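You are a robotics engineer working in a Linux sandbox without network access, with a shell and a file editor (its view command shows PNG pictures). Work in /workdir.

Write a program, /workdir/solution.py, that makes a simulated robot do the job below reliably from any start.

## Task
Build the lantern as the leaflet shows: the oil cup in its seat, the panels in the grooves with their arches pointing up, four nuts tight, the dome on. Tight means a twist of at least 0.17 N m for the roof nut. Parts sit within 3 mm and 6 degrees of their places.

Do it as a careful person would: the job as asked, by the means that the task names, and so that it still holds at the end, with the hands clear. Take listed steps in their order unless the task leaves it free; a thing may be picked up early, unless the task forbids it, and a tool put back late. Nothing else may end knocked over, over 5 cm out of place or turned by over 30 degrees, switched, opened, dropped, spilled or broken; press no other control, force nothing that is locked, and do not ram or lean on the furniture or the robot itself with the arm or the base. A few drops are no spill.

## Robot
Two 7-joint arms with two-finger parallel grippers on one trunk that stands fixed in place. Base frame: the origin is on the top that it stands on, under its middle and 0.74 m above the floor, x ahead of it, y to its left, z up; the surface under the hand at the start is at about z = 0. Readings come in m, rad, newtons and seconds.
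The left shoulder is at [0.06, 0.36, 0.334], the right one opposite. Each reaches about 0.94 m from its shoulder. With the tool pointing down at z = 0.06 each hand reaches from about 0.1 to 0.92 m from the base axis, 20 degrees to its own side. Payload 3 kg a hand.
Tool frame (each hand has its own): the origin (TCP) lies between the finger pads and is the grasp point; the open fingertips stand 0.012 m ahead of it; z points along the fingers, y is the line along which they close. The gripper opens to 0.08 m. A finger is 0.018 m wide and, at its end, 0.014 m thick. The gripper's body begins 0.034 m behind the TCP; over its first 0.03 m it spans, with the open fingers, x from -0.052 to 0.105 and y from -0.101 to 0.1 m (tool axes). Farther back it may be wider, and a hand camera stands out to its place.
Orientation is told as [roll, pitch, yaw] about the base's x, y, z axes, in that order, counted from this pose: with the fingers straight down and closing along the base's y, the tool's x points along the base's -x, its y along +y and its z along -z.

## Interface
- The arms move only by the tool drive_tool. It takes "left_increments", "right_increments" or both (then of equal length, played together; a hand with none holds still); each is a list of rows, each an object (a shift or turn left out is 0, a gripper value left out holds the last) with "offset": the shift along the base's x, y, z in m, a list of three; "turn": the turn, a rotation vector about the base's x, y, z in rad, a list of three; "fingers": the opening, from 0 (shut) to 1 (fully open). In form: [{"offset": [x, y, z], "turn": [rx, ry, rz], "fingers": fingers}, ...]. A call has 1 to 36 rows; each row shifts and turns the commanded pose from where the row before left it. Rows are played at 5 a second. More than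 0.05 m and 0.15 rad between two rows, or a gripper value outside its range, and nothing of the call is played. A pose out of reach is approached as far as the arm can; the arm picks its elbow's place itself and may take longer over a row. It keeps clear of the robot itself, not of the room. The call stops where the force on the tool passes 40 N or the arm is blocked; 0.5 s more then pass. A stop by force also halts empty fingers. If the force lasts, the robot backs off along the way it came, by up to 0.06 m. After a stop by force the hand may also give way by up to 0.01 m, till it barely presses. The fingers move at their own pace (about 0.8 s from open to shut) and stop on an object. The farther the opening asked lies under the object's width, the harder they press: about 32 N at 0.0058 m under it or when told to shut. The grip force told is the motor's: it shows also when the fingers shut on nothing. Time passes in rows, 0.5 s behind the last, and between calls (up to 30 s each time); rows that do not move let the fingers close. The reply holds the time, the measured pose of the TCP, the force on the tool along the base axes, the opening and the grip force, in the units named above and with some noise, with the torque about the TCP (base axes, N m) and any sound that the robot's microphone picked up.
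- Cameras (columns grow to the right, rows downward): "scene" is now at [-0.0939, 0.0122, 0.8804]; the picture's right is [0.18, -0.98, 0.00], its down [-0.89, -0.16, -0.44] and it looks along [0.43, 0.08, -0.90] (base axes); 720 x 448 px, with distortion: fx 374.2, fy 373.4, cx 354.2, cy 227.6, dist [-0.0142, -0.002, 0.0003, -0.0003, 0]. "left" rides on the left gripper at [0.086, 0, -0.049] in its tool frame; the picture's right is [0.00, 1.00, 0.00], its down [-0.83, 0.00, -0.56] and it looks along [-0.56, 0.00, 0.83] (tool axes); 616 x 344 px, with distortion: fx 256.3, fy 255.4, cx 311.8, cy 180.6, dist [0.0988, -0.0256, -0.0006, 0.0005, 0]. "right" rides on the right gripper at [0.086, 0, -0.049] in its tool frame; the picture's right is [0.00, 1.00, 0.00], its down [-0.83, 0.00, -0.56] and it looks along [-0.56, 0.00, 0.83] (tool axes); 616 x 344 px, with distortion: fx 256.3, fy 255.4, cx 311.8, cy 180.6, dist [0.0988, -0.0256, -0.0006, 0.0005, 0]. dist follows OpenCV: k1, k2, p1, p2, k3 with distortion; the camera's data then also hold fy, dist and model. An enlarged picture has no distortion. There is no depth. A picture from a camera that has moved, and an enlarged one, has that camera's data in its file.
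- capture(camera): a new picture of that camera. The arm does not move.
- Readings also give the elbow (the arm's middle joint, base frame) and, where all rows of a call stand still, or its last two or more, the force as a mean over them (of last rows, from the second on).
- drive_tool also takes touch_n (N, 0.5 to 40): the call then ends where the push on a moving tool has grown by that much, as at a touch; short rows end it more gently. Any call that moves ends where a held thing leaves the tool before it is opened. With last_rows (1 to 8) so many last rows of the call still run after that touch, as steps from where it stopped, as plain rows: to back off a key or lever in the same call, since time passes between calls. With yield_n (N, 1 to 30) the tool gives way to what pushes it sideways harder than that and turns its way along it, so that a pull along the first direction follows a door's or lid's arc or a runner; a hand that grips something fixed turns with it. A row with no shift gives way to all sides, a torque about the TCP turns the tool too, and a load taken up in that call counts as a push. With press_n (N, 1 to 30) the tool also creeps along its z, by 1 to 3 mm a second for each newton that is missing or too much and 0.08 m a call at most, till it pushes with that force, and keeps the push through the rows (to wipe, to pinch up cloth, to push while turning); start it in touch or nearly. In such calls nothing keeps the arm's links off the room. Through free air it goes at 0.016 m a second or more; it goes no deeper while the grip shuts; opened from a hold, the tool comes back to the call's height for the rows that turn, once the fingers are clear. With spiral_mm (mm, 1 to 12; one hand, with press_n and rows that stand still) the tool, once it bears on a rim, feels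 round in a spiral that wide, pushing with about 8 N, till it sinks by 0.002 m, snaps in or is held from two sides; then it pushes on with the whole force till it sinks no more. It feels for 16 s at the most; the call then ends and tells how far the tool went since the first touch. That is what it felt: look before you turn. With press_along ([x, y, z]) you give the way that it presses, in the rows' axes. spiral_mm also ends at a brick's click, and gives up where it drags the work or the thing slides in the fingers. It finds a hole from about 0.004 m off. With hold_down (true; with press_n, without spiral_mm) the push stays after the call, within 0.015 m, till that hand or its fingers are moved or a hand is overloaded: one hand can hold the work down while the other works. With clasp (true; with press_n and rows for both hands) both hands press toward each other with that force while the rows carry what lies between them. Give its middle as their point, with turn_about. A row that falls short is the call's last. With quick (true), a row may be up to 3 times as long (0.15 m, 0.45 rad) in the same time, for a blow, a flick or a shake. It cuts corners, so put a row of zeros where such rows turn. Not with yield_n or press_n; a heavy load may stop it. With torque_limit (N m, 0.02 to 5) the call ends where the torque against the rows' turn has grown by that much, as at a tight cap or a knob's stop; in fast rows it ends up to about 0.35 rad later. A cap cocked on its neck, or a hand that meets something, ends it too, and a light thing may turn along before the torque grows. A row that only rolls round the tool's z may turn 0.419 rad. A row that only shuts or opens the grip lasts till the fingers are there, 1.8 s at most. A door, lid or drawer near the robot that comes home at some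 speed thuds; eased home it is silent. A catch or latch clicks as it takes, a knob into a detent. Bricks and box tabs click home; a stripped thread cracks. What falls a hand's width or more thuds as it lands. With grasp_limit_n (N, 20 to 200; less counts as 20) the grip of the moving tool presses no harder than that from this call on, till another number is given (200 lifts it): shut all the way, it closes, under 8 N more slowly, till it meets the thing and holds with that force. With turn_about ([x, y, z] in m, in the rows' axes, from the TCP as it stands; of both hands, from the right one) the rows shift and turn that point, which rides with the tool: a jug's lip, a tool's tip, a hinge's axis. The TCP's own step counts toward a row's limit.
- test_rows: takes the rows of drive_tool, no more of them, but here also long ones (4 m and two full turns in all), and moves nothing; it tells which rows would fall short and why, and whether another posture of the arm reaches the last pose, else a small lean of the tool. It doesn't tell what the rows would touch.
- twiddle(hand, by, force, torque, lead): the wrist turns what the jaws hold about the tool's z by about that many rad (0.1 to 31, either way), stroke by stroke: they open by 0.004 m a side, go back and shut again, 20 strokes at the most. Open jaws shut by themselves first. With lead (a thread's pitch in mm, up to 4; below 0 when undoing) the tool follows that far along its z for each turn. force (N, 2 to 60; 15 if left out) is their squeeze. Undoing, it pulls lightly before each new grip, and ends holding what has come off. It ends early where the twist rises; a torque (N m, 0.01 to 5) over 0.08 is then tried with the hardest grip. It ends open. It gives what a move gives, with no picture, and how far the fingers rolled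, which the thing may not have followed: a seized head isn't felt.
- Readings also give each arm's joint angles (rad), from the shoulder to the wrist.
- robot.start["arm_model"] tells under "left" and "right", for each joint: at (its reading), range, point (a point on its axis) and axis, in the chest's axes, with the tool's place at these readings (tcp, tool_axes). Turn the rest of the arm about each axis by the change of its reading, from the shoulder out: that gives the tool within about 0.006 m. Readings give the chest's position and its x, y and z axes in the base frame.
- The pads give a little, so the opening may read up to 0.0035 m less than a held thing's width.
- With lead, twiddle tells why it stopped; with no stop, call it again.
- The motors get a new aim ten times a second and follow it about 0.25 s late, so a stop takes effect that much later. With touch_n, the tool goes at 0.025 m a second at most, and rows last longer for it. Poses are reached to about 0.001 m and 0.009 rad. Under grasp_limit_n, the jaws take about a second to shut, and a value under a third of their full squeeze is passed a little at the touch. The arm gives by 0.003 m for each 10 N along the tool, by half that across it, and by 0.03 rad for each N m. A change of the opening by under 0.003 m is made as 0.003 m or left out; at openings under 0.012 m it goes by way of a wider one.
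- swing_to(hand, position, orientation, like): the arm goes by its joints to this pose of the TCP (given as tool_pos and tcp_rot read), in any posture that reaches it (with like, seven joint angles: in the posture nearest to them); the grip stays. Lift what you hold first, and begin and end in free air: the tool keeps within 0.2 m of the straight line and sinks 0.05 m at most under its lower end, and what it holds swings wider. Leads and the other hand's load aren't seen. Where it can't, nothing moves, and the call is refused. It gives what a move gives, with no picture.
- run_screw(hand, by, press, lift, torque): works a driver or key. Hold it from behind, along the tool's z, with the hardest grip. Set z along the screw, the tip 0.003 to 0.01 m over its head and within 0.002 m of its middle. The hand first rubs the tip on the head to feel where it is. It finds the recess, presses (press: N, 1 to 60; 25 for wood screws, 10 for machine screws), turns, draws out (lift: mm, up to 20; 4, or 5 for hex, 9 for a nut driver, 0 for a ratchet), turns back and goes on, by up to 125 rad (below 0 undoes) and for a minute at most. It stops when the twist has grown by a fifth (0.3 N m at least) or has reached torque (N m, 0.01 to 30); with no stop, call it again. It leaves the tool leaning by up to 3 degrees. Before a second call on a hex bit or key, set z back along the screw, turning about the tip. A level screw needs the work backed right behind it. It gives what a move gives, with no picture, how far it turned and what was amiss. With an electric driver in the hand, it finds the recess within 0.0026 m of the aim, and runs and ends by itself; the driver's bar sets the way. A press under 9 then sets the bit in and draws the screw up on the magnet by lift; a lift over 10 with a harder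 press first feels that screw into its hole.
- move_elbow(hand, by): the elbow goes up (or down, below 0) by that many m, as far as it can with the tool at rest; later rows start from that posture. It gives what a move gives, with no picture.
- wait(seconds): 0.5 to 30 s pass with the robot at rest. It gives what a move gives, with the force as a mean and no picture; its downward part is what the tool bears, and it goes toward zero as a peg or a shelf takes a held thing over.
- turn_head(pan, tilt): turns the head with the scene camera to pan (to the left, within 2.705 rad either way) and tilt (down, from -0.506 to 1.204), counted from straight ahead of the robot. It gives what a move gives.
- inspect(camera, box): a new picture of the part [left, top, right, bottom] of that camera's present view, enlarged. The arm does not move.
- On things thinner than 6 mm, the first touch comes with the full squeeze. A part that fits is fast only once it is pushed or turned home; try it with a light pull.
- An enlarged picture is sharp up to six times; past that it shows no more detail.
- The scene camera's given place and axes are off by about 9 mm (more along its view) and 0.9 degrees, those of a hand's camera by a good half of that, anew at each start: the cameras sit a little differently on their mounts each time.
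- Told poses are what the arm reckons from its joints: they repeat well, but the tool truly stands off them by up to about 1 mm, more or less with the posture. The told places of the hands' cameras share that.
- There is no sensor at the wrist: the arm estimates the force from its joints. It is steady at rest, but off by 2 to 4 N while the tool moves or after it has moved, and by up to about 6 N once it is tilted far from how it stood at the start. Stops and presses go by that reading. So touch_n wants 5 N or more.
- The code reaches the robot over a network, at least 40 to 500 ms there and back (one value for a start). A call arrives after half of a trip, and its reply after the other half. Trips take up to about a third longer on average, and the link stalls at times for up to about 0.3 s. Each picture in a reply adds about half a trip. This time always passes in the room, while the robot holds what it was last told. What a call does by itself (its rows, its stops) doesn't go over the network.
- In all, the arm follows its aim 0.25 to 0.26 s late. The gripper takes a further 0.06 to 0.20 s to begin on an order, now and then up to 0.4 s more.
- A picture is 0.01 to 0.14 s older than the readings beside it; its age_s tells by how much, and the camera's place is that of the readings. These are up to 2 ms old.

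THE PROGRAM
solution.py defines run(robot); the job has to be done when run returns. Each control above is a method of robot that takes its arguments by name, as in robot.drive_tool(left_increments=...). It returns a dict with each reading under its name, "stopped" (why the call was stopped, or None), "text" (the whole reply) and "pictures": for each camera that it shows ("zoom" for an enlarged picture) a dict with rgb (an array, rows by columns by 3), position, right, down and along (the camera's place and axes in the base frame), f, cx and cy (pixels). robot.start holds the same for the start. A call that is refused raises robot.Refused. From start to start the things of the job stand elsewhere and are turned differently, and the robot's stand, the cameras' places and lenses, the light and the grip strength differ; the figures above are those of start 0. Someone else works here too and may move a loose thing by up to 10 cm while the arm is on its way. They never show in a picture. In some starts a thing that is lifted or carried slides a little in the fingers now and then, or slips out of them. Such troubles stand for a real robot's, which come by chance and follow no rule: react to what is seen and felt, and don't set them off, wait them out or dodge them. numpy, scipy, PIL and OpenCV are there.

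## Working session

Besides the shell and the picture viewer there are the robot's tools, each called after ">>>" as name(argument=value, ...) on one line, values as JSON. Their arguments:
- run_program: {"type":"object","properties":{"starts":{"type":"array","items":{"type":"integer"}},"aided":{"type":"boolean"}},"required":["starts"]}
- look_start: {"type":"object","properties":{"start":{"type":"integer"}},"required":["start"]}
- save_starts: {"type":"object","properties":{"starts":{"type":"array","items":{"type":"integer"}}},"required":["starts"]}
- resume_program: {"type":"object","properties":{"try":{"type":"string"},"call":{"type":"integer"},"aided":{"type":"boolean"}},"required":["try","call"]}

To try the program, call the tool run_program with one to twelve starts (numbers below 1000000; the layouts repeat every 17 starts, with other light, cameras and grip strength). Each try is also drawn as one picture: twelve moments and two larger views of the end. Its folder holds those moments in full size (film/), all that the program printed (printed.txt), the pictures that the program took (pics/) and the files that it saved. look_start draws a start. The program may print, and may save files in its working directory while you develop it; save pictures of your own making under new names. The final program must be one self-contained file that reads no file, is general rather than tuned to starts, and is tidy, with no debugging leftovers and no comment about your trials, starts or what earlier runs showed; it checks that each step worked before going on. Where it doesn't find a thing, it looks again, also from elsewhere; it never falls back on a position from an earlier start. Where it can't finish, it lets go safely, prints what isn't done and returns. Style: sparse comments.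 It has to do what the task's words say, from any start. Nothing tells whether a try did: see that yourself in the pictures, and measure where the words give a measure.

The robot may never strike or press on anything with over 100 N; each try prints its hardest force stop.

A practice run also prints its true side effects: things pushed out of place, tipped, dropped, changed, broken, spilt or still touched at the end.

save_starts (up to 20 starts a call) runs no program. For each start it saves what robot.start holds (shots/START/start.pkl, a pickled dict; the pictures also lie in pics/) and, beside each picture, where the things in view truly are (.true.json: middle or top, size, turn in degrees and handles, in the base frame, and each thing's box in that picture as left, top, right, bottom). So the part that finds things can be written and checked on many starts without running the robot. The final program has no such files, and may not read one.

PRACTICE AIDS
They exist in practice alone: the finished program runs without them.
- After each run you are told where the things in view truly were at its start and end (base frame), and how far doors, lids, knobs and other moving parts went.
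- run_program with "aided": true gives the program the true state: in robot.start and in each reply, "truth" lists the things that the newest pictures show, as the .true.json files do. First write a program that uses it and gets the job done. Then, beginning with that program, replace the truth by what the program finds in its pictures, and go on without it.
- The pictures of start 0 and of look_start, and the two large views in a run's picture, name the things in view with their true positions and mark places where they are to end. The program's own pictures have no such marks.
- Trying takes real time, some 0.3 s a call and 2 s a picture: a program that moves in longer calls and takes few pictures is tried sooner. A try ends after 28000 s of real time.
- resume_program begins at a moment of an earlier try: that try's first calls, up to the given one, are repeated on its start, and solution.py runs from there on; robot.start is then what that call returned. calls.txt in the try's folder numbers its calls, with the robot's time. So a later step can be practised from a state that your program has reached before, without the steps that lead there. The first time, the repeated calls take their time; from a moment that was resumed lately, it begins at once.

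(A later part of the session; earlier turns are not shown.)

```bash
cd /workdir; cat src/d_arm.py src/e_cell.py
```

```text
# ---------------------------------------------------------------- arms

REST = np.array([0, -0.75, 0, 2., 0, np.pi - 1.25, 0])
# The most that each joint turns in one swing.
PACES = np.array([1, 1, 1, 1.2, 1.2, 1.2, 3])


def hand_balls(opening):
    """Balls (x, y, z, radius) that fill the hand in the tool frame; the fingers come first."""
    half = opening / MM / 2
    balls = [(x, side * (half + out), z, r) for side in (-1, 1)
             for x, out, z, r in ((-2, 7, 4.5, 7.5), (2, 7, 4.5, 7.5), (0, 9, -8, 9), (0, 16, -24, 11))]
    balls += [(0, y, -53, 19) for y in range(-84, 85, 21)] + [(0, y, -76, 31) for y in range(-72, 73, 36)]
    balls += [(93, 0, -63, 14), (70, 0, -74, 20), (42, 0, -76, 22), (-37, 0, -61, 18)]
    return MM * np.array(balls)


def filling(thing):
    """Balls (x, y, z, radius) that fill a part in its own frame."""
    balls = []
    for x, y, _, low, high in thing.shape.bulk:
        half = np.array([x, y, (high - low) / 2])
        radius = np.clip(half.min(), 0.008, 0.015)
        spans = [np.linspace(-1, 1, 1 + int(np.ceil(h / 0.012))) * h for h in np.maximum(half - radius, 0)]
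        balls += [(*at + [0, 0, (low + high) / 2], radius) for at in np.stack(np.meshgrid(*spans), -1).reshape(-1, 3)]
    return np.array(balls)


def placed(poses, balls):
    return balls[:, :3] @ np.swapaxes(poses[..., :3, :3], -1, -2) + poses[..., None, :3, 3]


class Chain:
    """Kinematics of an arm, for many postures at once."""

    def __init__(self, model, chest):
        self.zero = np.array(model['at'])
        self.low, self.high = np.transpose(model['range'])
        self.points, self.axes = np.add(model['point'], chest), unit(np.array(model['axis']))
        self.tip = frame(np.add(model['tcp'], chest), model['tool_axes'])
        self.cross = np.cross(np.eye(3), self.axes[:, None])
        self.mirror = np.sign(self.axes[0, 2]) ** np.arange(1, 8)
        (_, shoulder, _, elbow, wrist, _, flange), a = self.points, self.axes * self.mirror[:, None]
        balls = [(0, shoulder + s * a[1], 0.062) for s in (-0.07, 0, 0.07)]
        balls += [(2, shoulder + s * a[2], 0.062) for s in (0.1, 0.18, 0.25)]
        balls += [(3, elbow + s * a[3], 0.06) for s in (-0.055, 0, 0.055)]
        balls += [(4, wrist - s * a[4] + t * a[5], r) for s, t, r in
                  ((0.3, 0, 0.062), (0.23, 0, 0.06), (0.15, 0.06, 0.045), (0.08, 0.075, 0.045), (0, 0.075, 0.055))]
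        balls += [(5, wrist, 0.056)] + [(5, flange - s * a[6], 0.052) for s in (0.135, 0.09, 0.04)]
        self.link = np.array([ball[0] for ball in balls])
        self.centres = np.array([[*ball[1], 1] for ball in balls])
        self.radii = np.array([ball[2] for ball in balls])

    def links(self, joints):
        angle = (joints - self.zero)[..., None, None]
        turn = np.eye(3) + np.sin(angle) * self.cross + (1 - np.cos(angle)) * (self.cross @ self.cross)
        links = np.tile(SAME, turn.shape[:-2] + (1, 1))
        links[..., :3, :3] = turn
        links[..., :3, 3] = self.points - (turn @ self.points[..., None])[..., 0]
        for k in range(1, 7):
            links[..., k, :, :] = links[..., k - 1, :, :] @ links[..., k, :, :]
        return links

    def tool(self, joints):
        return self.links(joints)[..., 6, :, :] @ self.tip

    def balls(self, joints):
        return (self.links(joints)[..., self.link, :3, :] @ self.centres[..., None])[..., 0]

    def jacobian(self, joints):
        links = self.links(joints)
        tool = links[:, 6] @ self.tip
        axes = (links[..., :3, :3] @ self.axes[..., None])[..., 0]
        points = (links[..., :3, :3] @ self.points[..., None])[..., 0] + links[..., :3, 3]
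        return tool, np.concatenate([np.cross(axes, tool[:, None, :3, 3] - points), 0.3 * axes], 2).swapaxes(1, 2)

    def solve(self, joints, goals, rounds=8):
        """The postures near the given ones that reach the goals, and whether they do."""
        for _ in range(rounds):
            tool, rates = self.jacobian(joints)
            way, turn = gap(tool, goals)
            error = np.c_[way, 0.3 * turn]
            across = rates.swapaxes(1, 2)
            step = (across @ np.linalg.solve(rates @ across + 2e-4 * np.eye(6), error[..., None]))[..., 0]
            step /= np.maximum(1, np.abs(step).max(1, keepdims=True) / 0.5)
            joints = np.clip(joints + step, self.low + 0.05, self.high - 0.05)
        return joints, norm(error, axis=1) < 5e-4

    def guesses(self, goals):
        """A rough posture for each goal, with the elbow swung at random."""
        joints = np.tile([0, 0.1, 0, 2.1, 0, 0.95, 0], (len(goals), 1))
        way = goals[:, :3, 3] - self.points[1]
        swing = RANDOM.normal(0, 0.8, len(goals))
        joints[:, 0], joints[:, 2] = np.arctan2(way[:, 1], way[:, 0]) + swing, -swing
        joints[:, [1, 4]] += RANDOM.normal(0, 0.4, (len(goals), 2))
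        joints *= self.mirror
        tools = self.tool(joints)
        joints[:, 6] = self.mirror[6] * np.sum(gap(tools, goals)[1] * tools[:, :3, 2], 1)
        middle = (self.low[6] + self.high[6]) / 2 + RANDOM.normal(0, 0.4, len(goals))
        joints[:, 6] = (joints[:, 6] - middle + np.pi) % (2 * np.pi) + middle - np.pi
        return np.clip(joints, self.low + 0.1, self.high - 0.1)


class Arm:
    """One arm with its hand and camera."""

    def __init__(self, name, cell):
        self.name, self.cell, self.load = name, cell, []
        self.chain = Chain(cell.readings['arm_model'][name], cell.readings['chest position'])
        self.mount, self.wood, self.barred = SAME, np.zeros(2), []
        self.pinch, self.width, self.patience = None, 0., 0
        self.lens = cell.readings['pictures'][name]
        self.eye = inv(self.pose) @ View(self.lens).pose

    def reading(self, key):
        return np.array(self.cell.readings[f'{self.name}_{key}'])

    @property
    def pose(self):
        pose = shift(*self.reading('tool_pos'))
        pose[:3, :3] = Rotation.from_euler('xyz', self.reading('tcp_rot')).as_matrix()
        return pose @ FINGERS_DOWN

    @property
    def joints(self):
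        return self.reading('joint angles')

    @property
    def opening(self):
        return float(self.reading('opening'))

    def look(self, points=None, margin=0.01):
        """A picture enlarged round the points, or of the whole view."""
        size = np.array(self.lens['rgb'].shape[1::-1])
        low, high = np.zeros(2), size
        if points is not None:
            local = apply(inv(self.pose @ self.eye @ self.mount), points)
            depth = np.maximum(local[:, 2:], 0.02)
            flat = np.vstack([local[:, :2] - margin, local[:, :2] + margin]) / np.vstack([depth, depth])
            pixels = flat * self.lens['f'] + [self.lens['cx'], self.lens['cy']]
            low, high = np.clip([pixels.min(0), pixels.max(0)], 0, size)
            half = size / 2 * np.clip(np.max((high - low) / size), 1 / 6, 1)
            middle = np.clip((low + high) / 2, half, size - half)
            low, high = middle - half, middle + half
        box = [int(round(edge)) for edge in (*low, *high)]
        view = View(self.cell.call('inspect', camera=self.name, box=box)['pictures']['zoom'], self.mount)
        view.wood = self.wood
        view.fingers = [Thing('finger', self.pose @ side @ shift(y=self.opening / 2)) for side in turns(2)]
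        return view

    def calibrate(self):
        """Finds how the camera sits on its mount from its view of the open fingers."""
        self.grip(0.08)
        edges = apply(self.pose, np.vstack([PAD_EDGES, PAD_EDGES * [1, -1, 1]]))
        for _ in range(3):
            view = self.look(edges.reshape(-1, 3), 0.016 if self.mount is SAME else 0.005)
            told = view.pose @ inv(self.mount)
            for spread in np.outer([1, 1 / 2, 1 / 3], [0.01, 0.01, 0.018, 0.03, 0.03, 0.03]):
                move, support = view.align(*view.dots(edges, 500), frame(self.pose[:3, 3], told[:3, :3].T), spread)
                view.pose = inv(move) @ view.pose
            if support > 0.85:
                self.mount = inv(told) @ view.pose
                return
        raise Trouble(f'the {self.name} camera does not show the fingers clearly')

    def drive(self, rows, **options):
        reply = self.cell.call('drive_tool', **{self.name + '_increments': rows}, **options)
        return reply['stopped']

    def grip(self, opening):
        self.drive([{'fingers': min(1., opening / 0.08)}])

    def go(self, goal, step=0.04, opening=None, touch=None):
        """Moves the tool straight to a pose. With touch, tells whether it met something first."""
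        way, turn = gap(self.pose, goal)
        count = int(np.clip(np.ceil(max(norm(way) / step, norm(turn) / 0.13)), 1, 36))
        rows = [{'offset': (way / count).tolist(), 'turn': (turn / count).tolist()} for _ in range(count)]
        if opening is not None:
            rows[0]['fingers'] = min(1., opening / 0.08)
        stopped = self.drive(rows, **({'touch_n': touch} if touch else {}))
        if stopped and touch and 'force' in stopped:
            return True
        way, turn = gap(self.pose, goal)
        if stopped or norm(way) > 0.005 or norm(turn) > 0.04:
            self.barred.append(goal)
            raise Trouble(stopped or f'the {self.name} hand fell short of its goal')
        return False

    def rise(self, height, **options):
        return self.go(shift(z=height) @ self.pose, **options)

    def swing(self, joints):
        """Goes to a posture by the joints; if that is refused, the tool is driven along the first part of the way."""
        pose = self.chain.tool(joints)
        angles = Rotation.from_matrix((pose @ FINGERS_DOWN)[:3, :3]).as_euler('xyz')
        for between in np.linspace(self.joints, joints, 4)[1:]:
            try:
                stopped = self.cell.call('swing_to', hand=self.name, position=pose[:3, 3].tolist(),
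                                         orientation=angles.tolist(), like=joints.tolist())['stopped']
            except Trouble:
                self.go(self.chain.tool(between))
                continue
            apart = norm(self.chain.balls(self.joints) - self.chain.balls(joints), axis=1).max()
            if stopped or apart > 0.06 or abs(self.joints[6] - joints[6]) > 1:
                raise Trouble(stopped or f'the {self.name} arm came to another posture than planned')
            return

    def room(self, joints, boxes, their_joints):
        """Clearances of the arm's balls from the room, from the other arm and from its own upper end."""
        chain, other, hand = self.chain, self.cell.other(self).chain, hand_balls(0.08)
        balls = np.concatenate([chain.balls(joints), placed(chain.tool(joints), hand)], -2)
        theirs = np.vstack([other.balls(their_joints), placed(other.tool(their_joints), hand)])
        radii, links, ends = np.r_[chain.radii, hand[:, 3]], slice(3, -len(hand)), slice(-len(hand) - 7, None)
        room = np.minimum(distance(balls[..., links, :], boxes), balls[..., links, 2]) - radii[links]
        apart = (cdist(balls.reshape(-1, 3), theirs) - radii).min(1).reshape(balls.shape[:-1]) - radii - 0.02
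        own = np.min([norm(balls[..., ends, :] - balls[..., [k], :], axis=-1) for k in range(6)], 0) - 0.062
        own = np.minimum(own, distance(balls[..., ends, :], self.cell.columns)) - radii[ends]
        return np.concatenate([room, apart, own], -1)

    def rate(self, paths, opening, spare=()):
        """Cost of each path of tool poses (inf if it can't be done), and the posture at its last pose."""
        if not len(paths):
            return np.zeros(0), np.zeros((0, 7))
        boxes, hand, chain = self.cell.boxes(spare), hand_balls(opening), self.chain
        spots = placed(paths, hand)
        room = np.minimum(distance(spots, boxes), spots[..., 2]) - hand[:, 3]
        room = np.minimum(room, distance(spots, self.cell.columns) - hand[:, 3] - 0.008)
        room[..., :8] += 0.004 * (spots[..., :8, 2] < 0.03) * (room[..., :8] > 0.002)
        room = room.min((1, 2))
        costs, postures = np.full(len(paths), np.inf), np.zeros((len(paths), 7))
        free = np.flatnonzero(room > 0.002)
        if not len(free):
            return costs, postures
        tries = int(np.clip(500 // len(free), 8, 60))
        index = np.repeat(free, tries)
        joints = chain.solve(chain.guesses(paths[index, 0]), paths[index, 0], 14)[0]
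        worst = np.zeros(len(index))
        for k in range(paths.shape[1]):
            joints, reached = chain.solve(joints, paths[index, k], 6)
            limit = np.minimum(joints - chain.low, chain.high - joints).min(1)
            clear = self.room(joints, boxes, REST).min(1)
            supple = np.linalg.svd(chain.jacobian(joints)[1], compute_uv=False)[:, -1]
            cost = (3 * np.maximum(0.35 - limit, 0) + 15 * np.maximum(0.06 - clear, 0)
                    + 20 * np.maximum(0.09 - supple, 0) + 0.05 * np.sum(joints[:, [2, 4]] ** 2, 1))
            fair = reached & (limit > 0.09) & (clear > 0.01) & (np.abs(joints[:, [2, 4]]).max(1) < 1.7)
            worst = np.maximum(worst, np.where(fair, cost, np.inf))
        worst += 0.03 * np.abs(joints - self.joints)[:, :6].max(1)
        best = np.arange(len(free)) * tries + worst.reshape(-1, tries).argmin(1)
        costs[free], postures[free] = worst[best] + 40 * np.maximum(0.015 - room[free], 0), joints[best]
        for pose in self.barred:
            apart = np.abs(paths - pose)
            costs += 3 * np.any((apart[..., 3].max(-1) < 0.04) & (apart[..., :3].max((-1, -2)) < 0.25), 1)
        return costs, postures

    def route(self, start, goal):
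        """The shortest chain of postures between which hand, load and arm stay clear and the tool nearly upright."""
        chain, boxes, ends = self.chain, self.cell.boxes(), np.array([start, goal])
        balls = np.vstack([hand_balls(self.opening)] + [np.c_[placed(thing.place, filling(thing)), filling(thing)[:, 3]]
                                                        for thing in self.load])

        def room(joints):
            spots = placed(chain.tool(joints), balls)
            return np.c_[np.minimum(distance(spots, boxes + self.cell.columns), spots[..., 2]) - balls[:, 3],
                         self.room(joints, boxes, self.cell.other(self).joints)]

        def clear(joints):
            return np.all(room(joints) > least, 1) & (tilt_of(chain.tool(joints)) < steepest)

        least, steepest = np.minimum(room(ends).min(0) - 0.004, 0.022), tilt_of(chain.tool(ends)).max() + 0.6
        over = np.vstack([chain.solve(ends, shift(z=up) @ chain.tool(ends))[0] for up in (0.05, 0.13)])
        others = over[2] + RANDOM.uniform(0, 1, (200, 1)) * (over[3] - over[2])
        others += RANDOM.uniform(0, 1, (200, 1)) ** 2 * (REST - others) * [1, 1, 1, 1, 1, 1, 0]
        others += RANDOM.uniform(0, 0.4, (200, 1)) * RANDOM.normal(size=(200, 7))
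        others = np.vstack([over, np.clip(others, chain.low + 0.15, chain.high - 0.15)])
        stops = np.vstack([ends, others[clear(others)]])
        lengths, checked = 0.4 + cdist(stops / PACES, stops / PACES), set()
        for _ in range(400):
            before = dijkstra(lengths, indices=1, return_predecessors=True)[1]
            path = [0]
            while path[-1] != 1 and before[0] >= 0:
                path.append(before[path[-1]])
            for a, b in set(zip(path, path[1:])) - checked:
                if clear(np.linspace(stops[a], stops[b], 2 + int(np.abs(stops[b] - stops[a]).max() / 0.04))).all():
                    checked.add((a, b))
                else:
                    lengths[a, b] = lengths[b, a] = np.inf
            if before[0] >= 0 and checked >= set(zip(path, path[1:])):
                return stops[path]
        raise Trouble(f'no clear way for the {self.name} arm')

    def travel(self, goal):
        """Swings to a posture by a clear route."""
        if np.abs(goal - self.joints).max() > 0.02:
            stops = self.route(self.joints, goal)
            for a, b in zip(stops, stops[1:]):
                for joints in np.linspace(a, b, int(np.ceil(np.max(np.abs(b - a) / PACES))) + 1)[1:]:
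                    self.swing(joints)

    def park(self, roll=None):
        self.travel(np.r_[REST[:6], np.clip(self.joints[6], -2.5, 1) if roll is None else roll])


# ---------------------------------------------------------------- the room

ROLLS = -np.pi / 2, 0, -np.pi, np.pi / 2, -2.4, -0.8


class Cell:
    """The robot, the room round it and the parts on the table."""

    def __init__(self, robot):
        self.robot, self.readings = robot, dict(robot.start)
        self.arms = [Arm(name, self) for name in ('left', 'right')]
        self.columns = [(shift(*arm.chain.points[1, :2]), (radius, radius, radius, 0, top))
                        for arm in self.arms for radius, top in ((0.096, 0.22), (0.101, 0.152))]
        self.fixtures, self.leaflet = [], []
        self.grid = np.stack(np.meshgrid(np.arange(0, 1.1, 0.005), np.arange(-1.2, 1.2, 0.005), 0), -1)[:, :, 0]
        self.bare = np.zeros(self.grid.shape[:2], bool)
        self.things, self.missing = [], []

    def call(self, name, **arguments):
        try:
            reply = getattr(self.robot, name)(**arguments)
        except self.robot.Refused as refusal:
            raise Trouble(f'{name} was refused: {refusal}')
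        self.readings.update(reply)
        return reply

    def other(self, arm):
        return self.arms[arm is self.arms[0]]

    def standing(self):
        """All parts whose place is known and that are not in a hand."""
        return [member for thing in self.things if thing.holder is None and thing not in self.missing
                for member in thing.family()]

    def known(self):
        return self.standing() + [thing for arm in self.arms for thing in arm.load]

    def boxes(self, spare=()):
        return self.fixtures + [box for thing in self.standing() if thing not in spare for box in thing.boxes()]

    def survey(self, things):
        """Raises both arms, calibrates their cameras, maps the room and finds the things."""
        self.things, self.missing = list(things), list(things)
        lift = [{'offset': [-0.01, 0, 0.04]}] * 3
        self.call('drive_tool', left_increments=lift, right_increments=lift)
        for arm in self.arms:
            arm.swing(REST)
        for arm in self.arms:
            arm.calibrate()
        for roll in (0, -np.pi / 2):
            for arm in self.arms:
                arm.park(roll)
                view = arm.look()
                pixels = view.project(self.grid)
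                seen = view.shows(pixels) & (norm(self.grid - view.pose[:3, 3], axis=2) < 1.25)
                columns, rows = pixels[seen].round().astype(int).T
                if not roll:
                    x, y, _ = self.grid[seen].T
                    arm.wood = view.wood = np.median(view.tints()[rows, columns][(x < 0.45) & (abs(y) < 0.45)], 0)
                self.bare[seen] |= grow(grow(np.logical_or(*view.masks()), -2), 2)[rows, columns]
                self.scan(arm, view)
        self.map_room()
        if self.missing:
            self.find()

    def map_room(self):
        """Puts walls at the table's far and left edges, and the leaflet where the table is covered."""
        _, labels, stats, _ = cv2.connectedComponentsWithStats(grow(self.bare, -4).astype(np.uint8))
        table = grow(labels == 1 + np.argmax(stats[1:, 4]), 4)
        xs, ys = self.grid[0, :, 0], self.grid[:, 0, 1]
        self.far, (self.right, self.left) = xs[table.sum(0) > 40].max(), ys[table.sum(1) > 40][[0, -1]]
        self.fixtures = [(shift(self.far + 0.995), (1, 3, 0, -1, 3)), (shift(y=self.left + 1), (3, 1, 0, -1, 3)),
                         (shift(-0.01), (0.06, 0.05, 0.05, 0, 0.9)), (SAME, (0.07, 0.07, 0.07, 0, 0.03))]
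        x, y = self.grid[..., 0], self.grid[..., 1]
        covered = ~table & (x > 0.3) & (x < self.far - 0.02) & (y > self.right + 0.02) & (y < self.left - 0.03)
        count, labels, stats, _ = cv2.connectedComponentsWithStats(grow(covered, -5).astype(np.uint8))
        if count > 1:
            covered &= grow(labels == 1 + np.argmax(stats[1:, 4]), 10)
            rows = np.flatnonzero(covered.sum(1) > 3)
            front = np.c_[xs[covered[rows].argmax(1)], ys[rows]]
            near = front[front[:, 1] > front[-1, 1] - 0.3].astype(np.float32)
            dx, dy, x0, y0 = cv2.fitLine(near, cv2.DIST_L1, 0, 1e-3, 1e-3).ravel()
            corner = shift(x0 + (front[-1, 1] - y0) * dx / dy, front[-1, 1]) @ spin(z=-np.arctan(dx / dy))
            self.leaflet = [Thing('leaflet', corner)]
            self.fixtures += [(corner @ shift(0.097, -0.22), (0.102 - 0.024 * k, 0.228, 0, 0, 0.068 * (k + 1)))
                              for k in range(4)]

    def scan(self, arm, view):
        """Looks closely at each blob of the view that no known part explains."""
        for bounds, middle, area in list(view.blobs(self.known())):
            spot = view.ground(middle, 0.015)
            if not self.missing or not view.shows(bounds, 1).all() or spot[0] < 0 or norm(spot - view.pose[:3, 3]) > 1.1:
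                continue
            corners = np.stack(np.meshgrid(*bounds.T), -1).reshape(-1, 2)
            close = arm.look(view.ground(corners, 0.015), 0.025)
            aim = close.project(spot)
            for _ in range(3):
                blobs = [blob for blob in close.blobs(self.known()) if close.shows(blob[0], 1).all()]
                found = blobs and self.missing and close.identify(
                    min(blobs, key=lambda blob: norm(blob[1] - aim))[1], self.missing, self.known())
                if not found:
                    break
                thing, pose = found
                thing.move(pose)
                self.missing.remove(thing)

    def overviews(self, rolls):
        for roll in rolls:
            for arm in self.arms:
                self.other(arm).park()
                arm.park(roll)
                yield arm, arm.look()

    def find(self):
        """Looks from above, all round, for the things that are missing."""
        for arm, view in self.overviews(ROLLS):
            self.scan(arm, view)
            if not self.missing:
                return

    def clues(self, thing):
        """Places to look for a part at: unexplained blobs, where it was last, where it may be hidden."""
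        last = cloud([thing]).mean(0)
        for rolls in (ROLLS[:2], ROLLS[2:]):
            spots = [view.ground(middle, 0.01) for _, view in self.overviews(rolls)
                     for _, middle, _ in view.blobs(self.known() + self.leaflet)]
            spots = [spot for spot in spots if 0 < spot[0] < self.far and self.right < spot[1] < self.left]
            yield from sorted(spots, key=lambda spot: norm(spot - last))[:3]
            yield last
        yield from (other.pose[:3, 3] for other in self.things if other.load or other.kind in RACKED)

    def look_round(self, spot):
        """Up to three views of a place from different sides."""
        top = height(np.r_[spot[:2], 0] + np.insert(0.04 * circle(8), 2, 0, 1), self.boxes()).max().clip(0, 0.15)
        spot = np.r_[spot[:2], 0.02 + top / 2]
        poses = np.array([shift(*spot) @ yaw @ spin(y=tilt) @ FINGERS_DOWN @ shift(0.56 * far - 0.086, 0, 0.049 - 0.83 * far)
                          for far, tilt in ((0.3, 0), (0.37, 0), (0.33, -0.4)) for yaw in turns(12)])
        sides, tours = unit(poses[:, :2, 0]), []
        for arm in self.arms:
            costs, postures = arm.rate(poses[:, None], 0.08)
            costs, tour = np.minimum(2 * costs + 0.3 * (np.arange(36) // 12), 20), []
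            for _ in range(3):
                tour.append((costs.min(), postures[costs.argmin()]))
                costs = costs + 4 * np.maximum(sides @ sides[costs.argmin()], 0) ** 2
            tours.append((sum(cost for cost, _ in tour), arm, [posture for cost, posture in tour if cost < 20]))
        _, arm, postures = min(tours, key=lambda tour: tour[0])
        self.other(arm).park()
        views = []
        for posture in sorted(postures, key=lambda posture: posture[6]):
            try:
                arm.travel(posture)
                views.append(arm.look(spot + np.outer([-1, 1], [0, 0, top / 2]), 0.09))
            except Trouble:
                arm.barred.append(arm.chain.tool(posture))
        return views
```

```bash
cd /workdir; cat src/f_job.py
```

```text
# ---------------------------------------------------------------- handling

STEEPEST = 58 * DEG
MIDDLE = np.array([0.38, 0])
FROM_ABOVE = 0, -12, 12, -24, 24, -36, 36, 46, 55
FROM_BESIDE = [sign * lean for lean in (44, 62, 78, 93, 108, 124, 138) for sign in (1, -1)]
EDGEWAYS = [spin(z=90 * DEG), spin(z=-90 * DEG)]
Plan = namedtuple('Plan', 'cost seat arm pinch grasp posture', defaults=[np.inf, 0] + [None] * 4)


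class Pinch:
    """A way to take a part, in mm and degrees.

    The pads close at a height over its foot, with the tool leaning from its axis and drawn back; the hand
    lifts it by hover, and has to let go when it is still short of its seat.
    """

    def __init__(self, height, width, opening, hover, leans, spins=turns(24), back=0, short=0, thin=False):
        self.width, self.opening, self.hover, self.back, self.short = MM * np.array([width, opening, hover, back, short])
        self.clearance, self.bite = (0.3 * MM, -0.5 * MM) if thin else (2.5 * MM, 4 * MM)
        self.poses = np.array([yaw @ shift(z=height * MM) @ spin(y=lean * DEG) @ FINGERS_DOWN @ shift(z=-self.back)
                               for lean in leans for yaw in spins])
        self.tips = MM * np.array([(x, side * y, 12) for x in (-9, 9) for side in (-1, 1)
                                   for y in (width / 2, opening / 2 + 12)])

    def grasps(self, pose, boxes):
        """Tool poses in the part's frame, raised till the fingertips clear what is under them, and their costs."""
        tools = pose @ self.poses
        tips = placed(tools, self.tips)
        lift = np.maximum(height(tips, boxes) + self.clearance - tips[..., 2], 0).max(1)
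        depth = np.abs(tools[:, 2, :3]) @ [0.009, 0, 0.012 - self.back]
        tools[:, 2, 3] += lift
        fair = (tilt_of(tools) < STEEPEST) & (lift < depth - self.bite)
        return inv(pose) @ tools[fair], (1.2 * tilt_of(tools) + 5 * np.abs(tools[:, 2, 1]))[fair]

    def descents(self, goals, sweep=0.):
        """Key poses of the way down to each goal, from the goal up."""
        twists = [goals @ spin(z=angle) for angle in (-sweep, sweep) if sweep]
        return np.stack(twists + [shift(z=self.hover * part) @ goals for part in (0, 0.25, 0.6, 1)], 1)


# The pinches that a part can be mounted with, and further ones to move it with.
MOUNTING = {'cup': [Pinch(25, 39.5, 60, 80, FROM_ABOVE), Pinch(19, 38, 56, 80, FROM_BESIDE)],
            'post': [Pinch(91, 14, 28, 135, FROM_ABOVE, turns(4)), Pinch(91, 14, 28, 90, (44, -44, 54, -54), turns(4))],
            'panel': [Pinch(83, 2, 20, 135, (0, -12, 12), turns(2)),
                      Pinch(83, 2, 20, 110, (-24, 24, -36, 36, 48), turns(2), short=25),
                      Pinch(72, 74, 80, 90, (44, -44, 54, -54), EDGEWAYS, short=51, thin=True)],
            'roof': [Pinch(19.5, 54, 74, 80, (0, -12, 12, -24, 24, 36))],
            'nut': [Pinch(16.5, 25, 40, 70, [0])],
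            'dome': [Pinch(66, 15, 36, 70, FROM_ABOVE), Pinch(23, 57, 76, 80, FROM_BESIDE)]}
MOVING = {**MOUNTING,
          'post': [Pinch(at, 14, 26, 70, FROM_BESIDE[2:-2], turns(4)) for at in (57, 25, 91)],
          'panel': [Pinch(at, 74, 80, 70, (48, -48, 62, -62, 118, -118, 132, -132), EDGEWAYS, thin=True)
                    for at in (45, 18, 74)],
          'nut': [Pinch(16.5, 25, 40, 70, FROM_ABOVE), Pinch(14.5, 25, 38, 70, FROM_BESIDE, back=6)]}
ANYHOW = Pinch(0, 0, 48, 60, FROM_ABOVE)
SHUT = Pinch(0, 0, 0, 70, (0, -20, 20, -40, 40), turns(12), back=12)
RING = Pinch(25.5, 31, 44, 70, (0, -12, 12), [SAME, spin(z=np.pi)])


class Handler:
    """Takes parts, carries them and puts them on the table."""

    def __init__(self, robot):
        self.cell, self.base = Cell(robot), Thing('base')
        self.reserved = []
        self.unsure, self.parted = set(), set()

    def hand_of(self, thing):
        return thing.holder if thing.holder in self.cell.arms else None

    def loose(self):
        return [thing for thing in self.cell.standing() if thing.holder is None and thing.kind in MOVING]

    def placings(self, arm, thing, pinch, grasps, seats, sweep=0.):
        """Cost and hovering posture for each grasp at each seat."""
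        goals = np.array([shift(z=pinch.short * seat[2, 2]) @ seat @ grasp for grasp in grasps for seat, _ in seats])
        _, first, index = np.unique(goals.reshape(-1, 16).round(4) + 0., axis=0, return_index=True, return_inverse=True)
        goals, index = goals[first], index.ravel()
        outward = goals[:, :2, 3] - self.base.pose[:2, 3]
        facing = np.sum(unit(goals[:, :2, 0]) * unit(outward), 1)
        fair = np.abs(facing) > 0.97 if sweep else tilt_of(goals) < STEEPEST
        costs, postures = np.full(len(goals), np.inf), np.zeros((len(goals), 7))
        costs[fair], postures[fair] = arm.rate(pinch.descents(goals[fair], sweep), pinch.opening, [thing])
        costs += 1.2 * tilt_of(goals) + 0.2 * (abs(norm(outward, axis=1) - 0.05) < 0.03) * (1 - facing)
        return (costs[index].reshape(len(grasps), -1) + [cost for _, cost in seats],
                postures[index].reshape(len(grasps), -1, 7))

    def choose(self, thing, pinches, seats, sweep=0., limit=np.inf):
        """The cheapest plan to take a thing to one of the seats."""
        best, boxes = Plan(limit), self.cell.boxes([thing])
        for rank, pinch in enumerate(pinches):
            origin = shift(*cloud([thing]).mean(0)) if pinch is ANYHOW else thing.pose
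            grasps, extra = pinch.grasps(origin, boxes)
            grasps, extra = inv(thing.pose) @ origin @ grasps, extra + 0.5 * rank
            fair = tilt_of(np.array([seat for seat, _ in seats])[:, None] @ grasps).min(0) < STEEPEST
            for arm in self.cell.arms:
                chosen = np.flatnonzero(fair & (extra < best.cost))
                costs, postures = arm.rate(pinch.descents(thing.pose @ grasps[chosen]), pinch.opening, [thing])
                costs += extra[chosen] + 0.2 * (np.abs(arm.joints - REST)[:6].max() < 0.1)
                cheap = [k for k in np.argsort(costs) if costs[k] < best.cost][:max(5, 300 // len(seats))]
                if cheap:
                    costs = costs[cheap, None] + self.placings(arm, thing, pinch, grasps[chosen[cheap]], seats, sweep)[0]
                    if costs.min() < best.cost:
                        k, seat = np.unravel_index(costs.argmin(), costs.shape)
                        best = Plan(costs.min(), seat, arm, pinch, grasps[chosen[cheap[k]]], postures[cheap[k]])
        return best

    def free_spots(self, thing, count):
        """Roomy places in the middle part of the table, each with a cost."""
        cell = self.cell
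        spots = np.stack(np.meshgrid(np.arange(0.22, cell.far - 0.12, 0.02), np.arange(-0.44, 0.45, 0.02), 0), -1)
        spots = spots.reshape(-1, 3)
        boxes = cell.boxes(thing.family()) + self.reserved
        boxes.append((self.base.pose, LANTERN))
        points = apply(LYING[thing.kind] if thing.kind in MARKS else SAME, thing.shape.points)
        room = distance(spots, boxes) - max(norm(points[:, :2], axis=1).max(), 0.018)
        tall = distance(spots + [0, 0, 0.09], [box for box in boxes if box[1][4] > 0.06])
        feet = distance(spots, cell.columns)
        costs = (20 * np.maximum(0.06 - room, 0) + 8 * np.maximum(0.17 - tall, 0) + 8 * np.maximum(0.25 - feet, 0)
                 + norm(spots[:, :2] - MIDDLE, axis=1) + 0.5 * norm(spots[:, :2] - thing.pose[:2, 3], axis=1))
        costs[(room < 0.008) | (spots[:, 1] < cell.right + 0.1)] = np.inf
        chosen = []
        while len(chosen) < count and np.isfinite(costs.min()):
            chosen.append((shift(*spots[costs.argmin()]), costs.min()))
            costs[norm(spots - chosen[-1][0][:3, 3], axis=1) < 0.07] = np.inf
        if not chosen:
            raise Trouble('there is no free place on the table')
        return chosen

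    def table_seats(self, thing, attitude, count=4):
        return [(spot @ yaw @ attitude, cost) for spot, cost in self.free_spots(thing, count) for yaw in turns(12)]

    def mislay(self, thing):
        thing.attach(None, thing.pose)
        self.cell.things += [thing] * (thing not in self.cell.things)
        self.cell.missing.append(thing)
        self.unsure.add(thing)

    def lose(self, thing, why):
        self.mislay(thing)
        raise Trouble(why)

    def locate(self, arm, view, thing, spread):
        """Measures a thing that stands on the table; if it has gone, it counts as missing."""
        if view.shows(view.project(cloud(thing.family()))).mean() < 0.2:
            return
        before = thing.pose
        spins = not (upright(thing) and thing.kind in ROUND)
        axes = shift(*cloud([thing]).mean(0))
        support = view.fit(thing, axes, [spread, spread, 0, 0, 0, spins * spread * 12], self.cell.known())
        shown = view.outline(thing.family()) & ~view.outline(view.fingers + arm.load)
        if support < 0.25 or not shown.any() or view.masks()[1][shown].mean() > (0.45 if thing.kind == 'panel' else 0.3):
            thing.move(before)
            self.lose(thing, f'the {thing.kind} is not where it was')

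    def refine(self, view, thing):
        """Measures a part within the play that its holder leaves it."""
        play = {'post': [0.001, 0.001, 0, 0.015, 0.015, 0.1], 'panel': [0.002, 0.001, 0, 0.1, 0.005, 0.02],
                'roof': [0.002, 0.002, 0, 0, 0, 0.02]}.get(thing.kind, [0.002, 0.002, 0, 0, 0, 0])
        return view.fit(thing, thing.pose, play, self.cell.known(), whole=False)

    def holds(self, arm):
        return abs(arm.opening - arm.width) < min(0.003, 0.6 * arm.width)

    def check_hold(self, arm, thing):
        if not self.holds(arm):
            raise Trouble(f'the {thing.kind} has slipped in the fingers')

    def measure_held(self, arm, view, thing, drops=(0, 0.003, 0.011)):
        """Measures how a part lies between the pads; a slide is believed only if it fits clearly better."""
        self.check_hold(arm, thing)
        before, known, tried = thing.pose, self.cell.known(), []
        play = [0.0002, 0.0006, 0, 0.008, 0.015, 0.01] if thing.kind in MARKS else [0.001, 0.0006, 0, 0.003, 0.003, 0]
        for drop in drops:
            thing.move(shift(z=-drop) @ before)
            if drop:
                view.fit(thing, SAME, [0, 0, 0.004, 0, 0, 0], known)
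            tried.append((view.fit(thing, arm.pose, play, known) - 0.03 * bool(drop) - 8 * drop, thing.pose))
        support, pose = max(tried, key=lambda entry: entry[0])
        thing.move(pose if support > 0.25 else before)
        if support <= 0.25:
            raise Trouble(f'the {thing.kind} cannot be made out in the fingers')

    def over(self, thing, goal):
        """The pose from which the open fingers come straight down round a thing."""
        way = unit([0, 0, 1] - goal[2, 1] * goal[:3, 1])
        return shift(*way * np.clip(cloud([thing])[:, 2].max() - goal[2, 3] + 0.022, 0.015, 0.06)) @ goal

    def approach(self, thing, plan):
        """Brings the open hand over a thing and measures it from close by."""
        arm, root, planned = plan.arm, thing.holder or thing, thing.pose
        self.cell.other(arm).park()
        arm.travel(plan.posture)
        self.locate(arm, arm.look(cloud(root.family()), 0.02), root, 0.014)
        if norm(gap(planned, thing.pose)[0]) > 0.01:
            raise Trouble(f'the {thing.kind} stands off the place that was planned for')
        arm.go(self.over(thing, thing.pose @ plan.grasp), opening=plan.pinch.opening)
        view = arm.look(cloud([thing]))
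        if root is thing:
            self.locate(arm, view, thing, 0.004)
            if thing.kind in MARKS and not upright(thing) and turn_right_way([view], thing, self.cell.known()):
                thing.move(lying(thing, LYING[thing.kind]))
                raise Trouble(f'the {thing.kind} lies the other way round than was planned for')
        elif self.refine(view, thing) < 0.35:
            self.lose(thing, f'the {thing.kind} is not in its place in the {root.kind}')
        elif thing.kind == 'post':
            self.unsure.discard(thing)
            if find_grooves(view, thing):
                raise Trouble('the post has its grooves on other sides than was planned for')

    def reach(self, thing, plan):
        arm, goal = plan.arm, thing.pose @ plan.grasp
        arm.go(shift(*0.7 * gap(goal, self.over(thing, goal))[0]) @ goal)
        deeper = 0.003 * (plan.pinch.bite < 0)
        if arm.go(shift(z=-deeper) @ goal, step=0.004, touch=7) and gap(goal, arm.pose)[0][2] > 0.002:
            arm.barred.append(goal)
            raise Trouble(f'the hand met something on its way down to the {thing.kind}')

    def take(self, thing, plan):
        arm, pinch = plan.arm, plan.pinch
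        self.reach(thing, plan)
        arm.grip(0)
        if arm.opening < 0.001 or pinch.width and abs(arm.opening - pinch.width) > 0.003:
            arm.grip(pinch.opening)
            arm.barred.append(arm.pose)
            raise Trouble(f'the fingers did not close well on the {thing.kind}')
        askew = gap(inv(plan.grasp), inv(arm.pose) @ thing.pose)[0]
        thing.attach(arm, shift(askew[0], 0, askew[2]) @ inv(plan.grasp))
        arm.pinch, arm.width, arm.patience = pinch, arm.opening, 3
        arm.drive([{'offset': [0, 0, 0.002]}] * 2)
        arm.rise(0.016, step=0.005)
        arm.rise(pinch.hover - 0.02, step=0.03)
        self.check_hold(arm, thing)

    def carry(self, arm, thing, seats, sweep=0.):
        """Brings the held thing over the best of the seats and tells which that is."""
        costs, postures = self.placings(arm, thing, arm.pinch, [inv(thing.place)], seats, sweep)
        if not np.isfinite(costs.min()):
            raise Trouble(f'the {thing.kind} cannot be brought to its place as it is held')
        arm.travel(postures[0, costs.argmin()])
        return int(costs.argmin())

    def release(self, arm, thing, holder, place):
        arm.grip(arm.pinch.opening)
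        thing.attach(holder, place)
        arm.rise(0.03, step=0.01)
        arm.rise(0.04)

    def set_down(self, arm, thing, seats, rest=None):
        """Puts the held thing on the table. Without a rest pose that it comes to, it has to be looked for."""
        seat = seats[self.carry(arm, thing, seats)][0]
        arm.go(shift(z=0.03) @ seat @ inv(thing.place))
        if rest is not None:
            self.measure_held(arm, arm.look(cloud([thing]), 0.015), thing)
        arm.go(shift(z=-0.004) @ seat @ inv(thing.place), step=0.002, touch=5)
        self.cell.things += [thing] * (thing not in self.cell.things)
        if rest is None:
            self.mislay(thing)
            self.release(arm, thing, None, thing.pose)
        else:
            self.release(arm, thing, None, levelled(thing.pose, rest))
            self.locate(arm, arm.look(cloud([thing]), 0.02), thing, 0.008)

    def put_away(self, arm, thing):
        """Puts a held thing on the table as it is, or with the hand straightened."""
        straight = spin(*unit(np.cross(arm.pose[:3, 2], [0, 0, -1])) * tilt_of(arm.pose))
        options = [(thing.pose, 0, 0), (straight @ thing.pose, 0.003, 1.5), (straight @ thing.pose, 0.015, 3)]
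        seats = [(seat, cost + extra) for pose, up, extra in options
                 for seat, cost in self.table_seats(thing, shift(z=up) @ grounded(thing.kind, pose), 14)]
        self.set_down(arm, thing, seats)

    def shift_to(self, thing, pinches, seats, rest, limit):
        """Moves a thing to one of these places on the table; False if no arm can at less than this cost."""
        plan = self.choose(thing, pinches, seats, limit=limit)
        if plan.arm:
            self.approach(thing, plan)
            self.take(thing, plan)
            self.set_down(plan.arm, thing, seats, rest)
        return bool(plan.arm)

    def stand_up(self, thing, limit):
        """Sets a round part upright in a roomy place; a lying one with the hand tilted first one way, then the other."""
        leans = (0,) if upright(thing) or thing.kind != 'nut' else (8, 16)
        seats = [(seat, cost + lean / 15) for lean in leans
                 for seat, cost in self.table_seats(thing, shift(z=8.6 * MM * np.sin(lean * DEG)) @ spin(y=lean * DEG))]
        return self.shift_to(thing, MOVING[thing.kind], seats, SAME, limit)

    def lay_down(self, thing, limit):
        """Lays a part in a roomy place, turned so that a tilted hand can take it there."""
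        rest, pinch = LYING[thing.kind], (MOVING if thing.kind in ROUND else MOUNTING)[thing.kind][-1]
        grasps = pinch.grasps(rest, [])[0]
        grasps = grasps[(tilt_of(grasps) < STEEPEST) & (np.abs((rest @ grasps)[:, 2, 1]) < 0.01)]
        seats = self.table_seats(thing, rest)
        later = np.min([self.placings(arm, thing, pinch, grasps, seats)[0] for arm in self.cell.arms], (0, 1))
        seats = [(seat, cost) for (seat, _), cost in zip(seats, later) if np.isfinite(cost)]
        return bool(seats) and self.shift_to(thing, MOVING[thing.kind], seats, rest, limit)

    def fetch(self, thing, limit):
        """Takes a part any way round and puts it in a roomy place."""
        return self.shift_to(thing, [ANYHOW], self.table_seats(thing, grounded(thing.kind, thing.pose)), None, limit)

    def make_room(self, thing):
        """Moves a loose part to a better place or attitude; False if no hand gets at it."""
        return not thing.holder and any(
            thing.kind not in MARKS and self.stand_up(thing, limit)
            or thing.kind in LYING and not upright(thing) and self.lay_down(thing, limit)
            or thing.kind == 'nut' and self.fetch(thing, limit) for limit in (5.3, np.inf))

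    def open_ways(self, thing):
        """Short shifts over the table that nothing bars to a thing, those to the most room first."""
        balls, ways = placed(thing.pose, filling(thing)), np.insert(0.06 * circle(16), 2, 0, 1)
        tracks = balls + np.linspace(0, ways, 7, axis=1)[:, :, None]
        room = distance(tracks, self.cell.boxes([thing]) + self.cell.columns).min(2)
        ends = tracks[:, -1].mean(1)
        costs = norm(ends[:, :2] - MIDDLE, axis=1) - 3 * np.minimum(room[:, -1], 0.08)
        fair = (room.min(1) > min(room[0, 0] - 0.003, 0.02)) & (ends[:, 1] > self.cell.right + 0.06)
        return [ways[k] for k in np.argsort(costs) if fair[k]]

    def rake(self, thing):
        """Pushes a loose part toward open ground with the shut fingers, or draws it with their tips on top of it."""
        balls = filling(thing)
        spots, low = placed(thing.pose, balls), cloud([thing])[:, 2].min()
        top = max(spots, key=lambda spot: spot[2] - 2 * norm((spot - spots.mean(0))[:2])) + [0, 0, balls[0, 3]]
        for way, behind in product(self.open_ways(thing), (True, False)[int(top[2] - low < 0.012):]):
            back = behind * (0.025 - ((cloud([thing]) - top) @ unit(way)).min())
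            tools = shift(*top - back * unit(way) - [0, 0, behind * (top[2] - low - 0.008)]) @ SHUT.poses
            way = way + back * unit(way) / 2
            paths = np.stack([shift(*way * part + [0, 0, up * (top[2] - low + 0.04)]) @ tools
                              for part, up in ((1, 1), (1, 0), (0.5, 0), (0, 0), (0, 1))], 1)
            for arm in self.cell.arms:
                costs, postures = arm.rate(paths, 0, [thing])
                costs += 2 * tilt_of(tools)
                if np.isfinite(costs.min()):
                    self.cell.other(arm).park()
                    arm.travel(postures[costs.argmin()])
                    arm.go(shift(z=0.02) @ tools[costs.argmin()], opening=0)
                    self.mislay(thing)
                    arm.go(shift(z=-0.003 if behind else -0.015) @ tools[costs.argmin()], step=0.002, touch=6)
                    arm.go(shift(*way) @ arm.pose, step=0.004, touch=15)
                    return True
        return False

    def clear_round(self, thing):
        """Moves a loose neighbour away from a thing; False if there is none left that a hand gets at."""
        for other in sorted(self.loose(), key=lambda other: norm(gap(thing.pose, other.pose)[0])):
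            near = distance(cloud([thing]), other.boxes()).min() < 0.03 + 1.5 * cloud([other])[:, 2].max()
            if near and other is not thing and (thing, other) not in self.parted and self.make_room(other):
                self.parted.add((thing, other))
                return True
        return False
```

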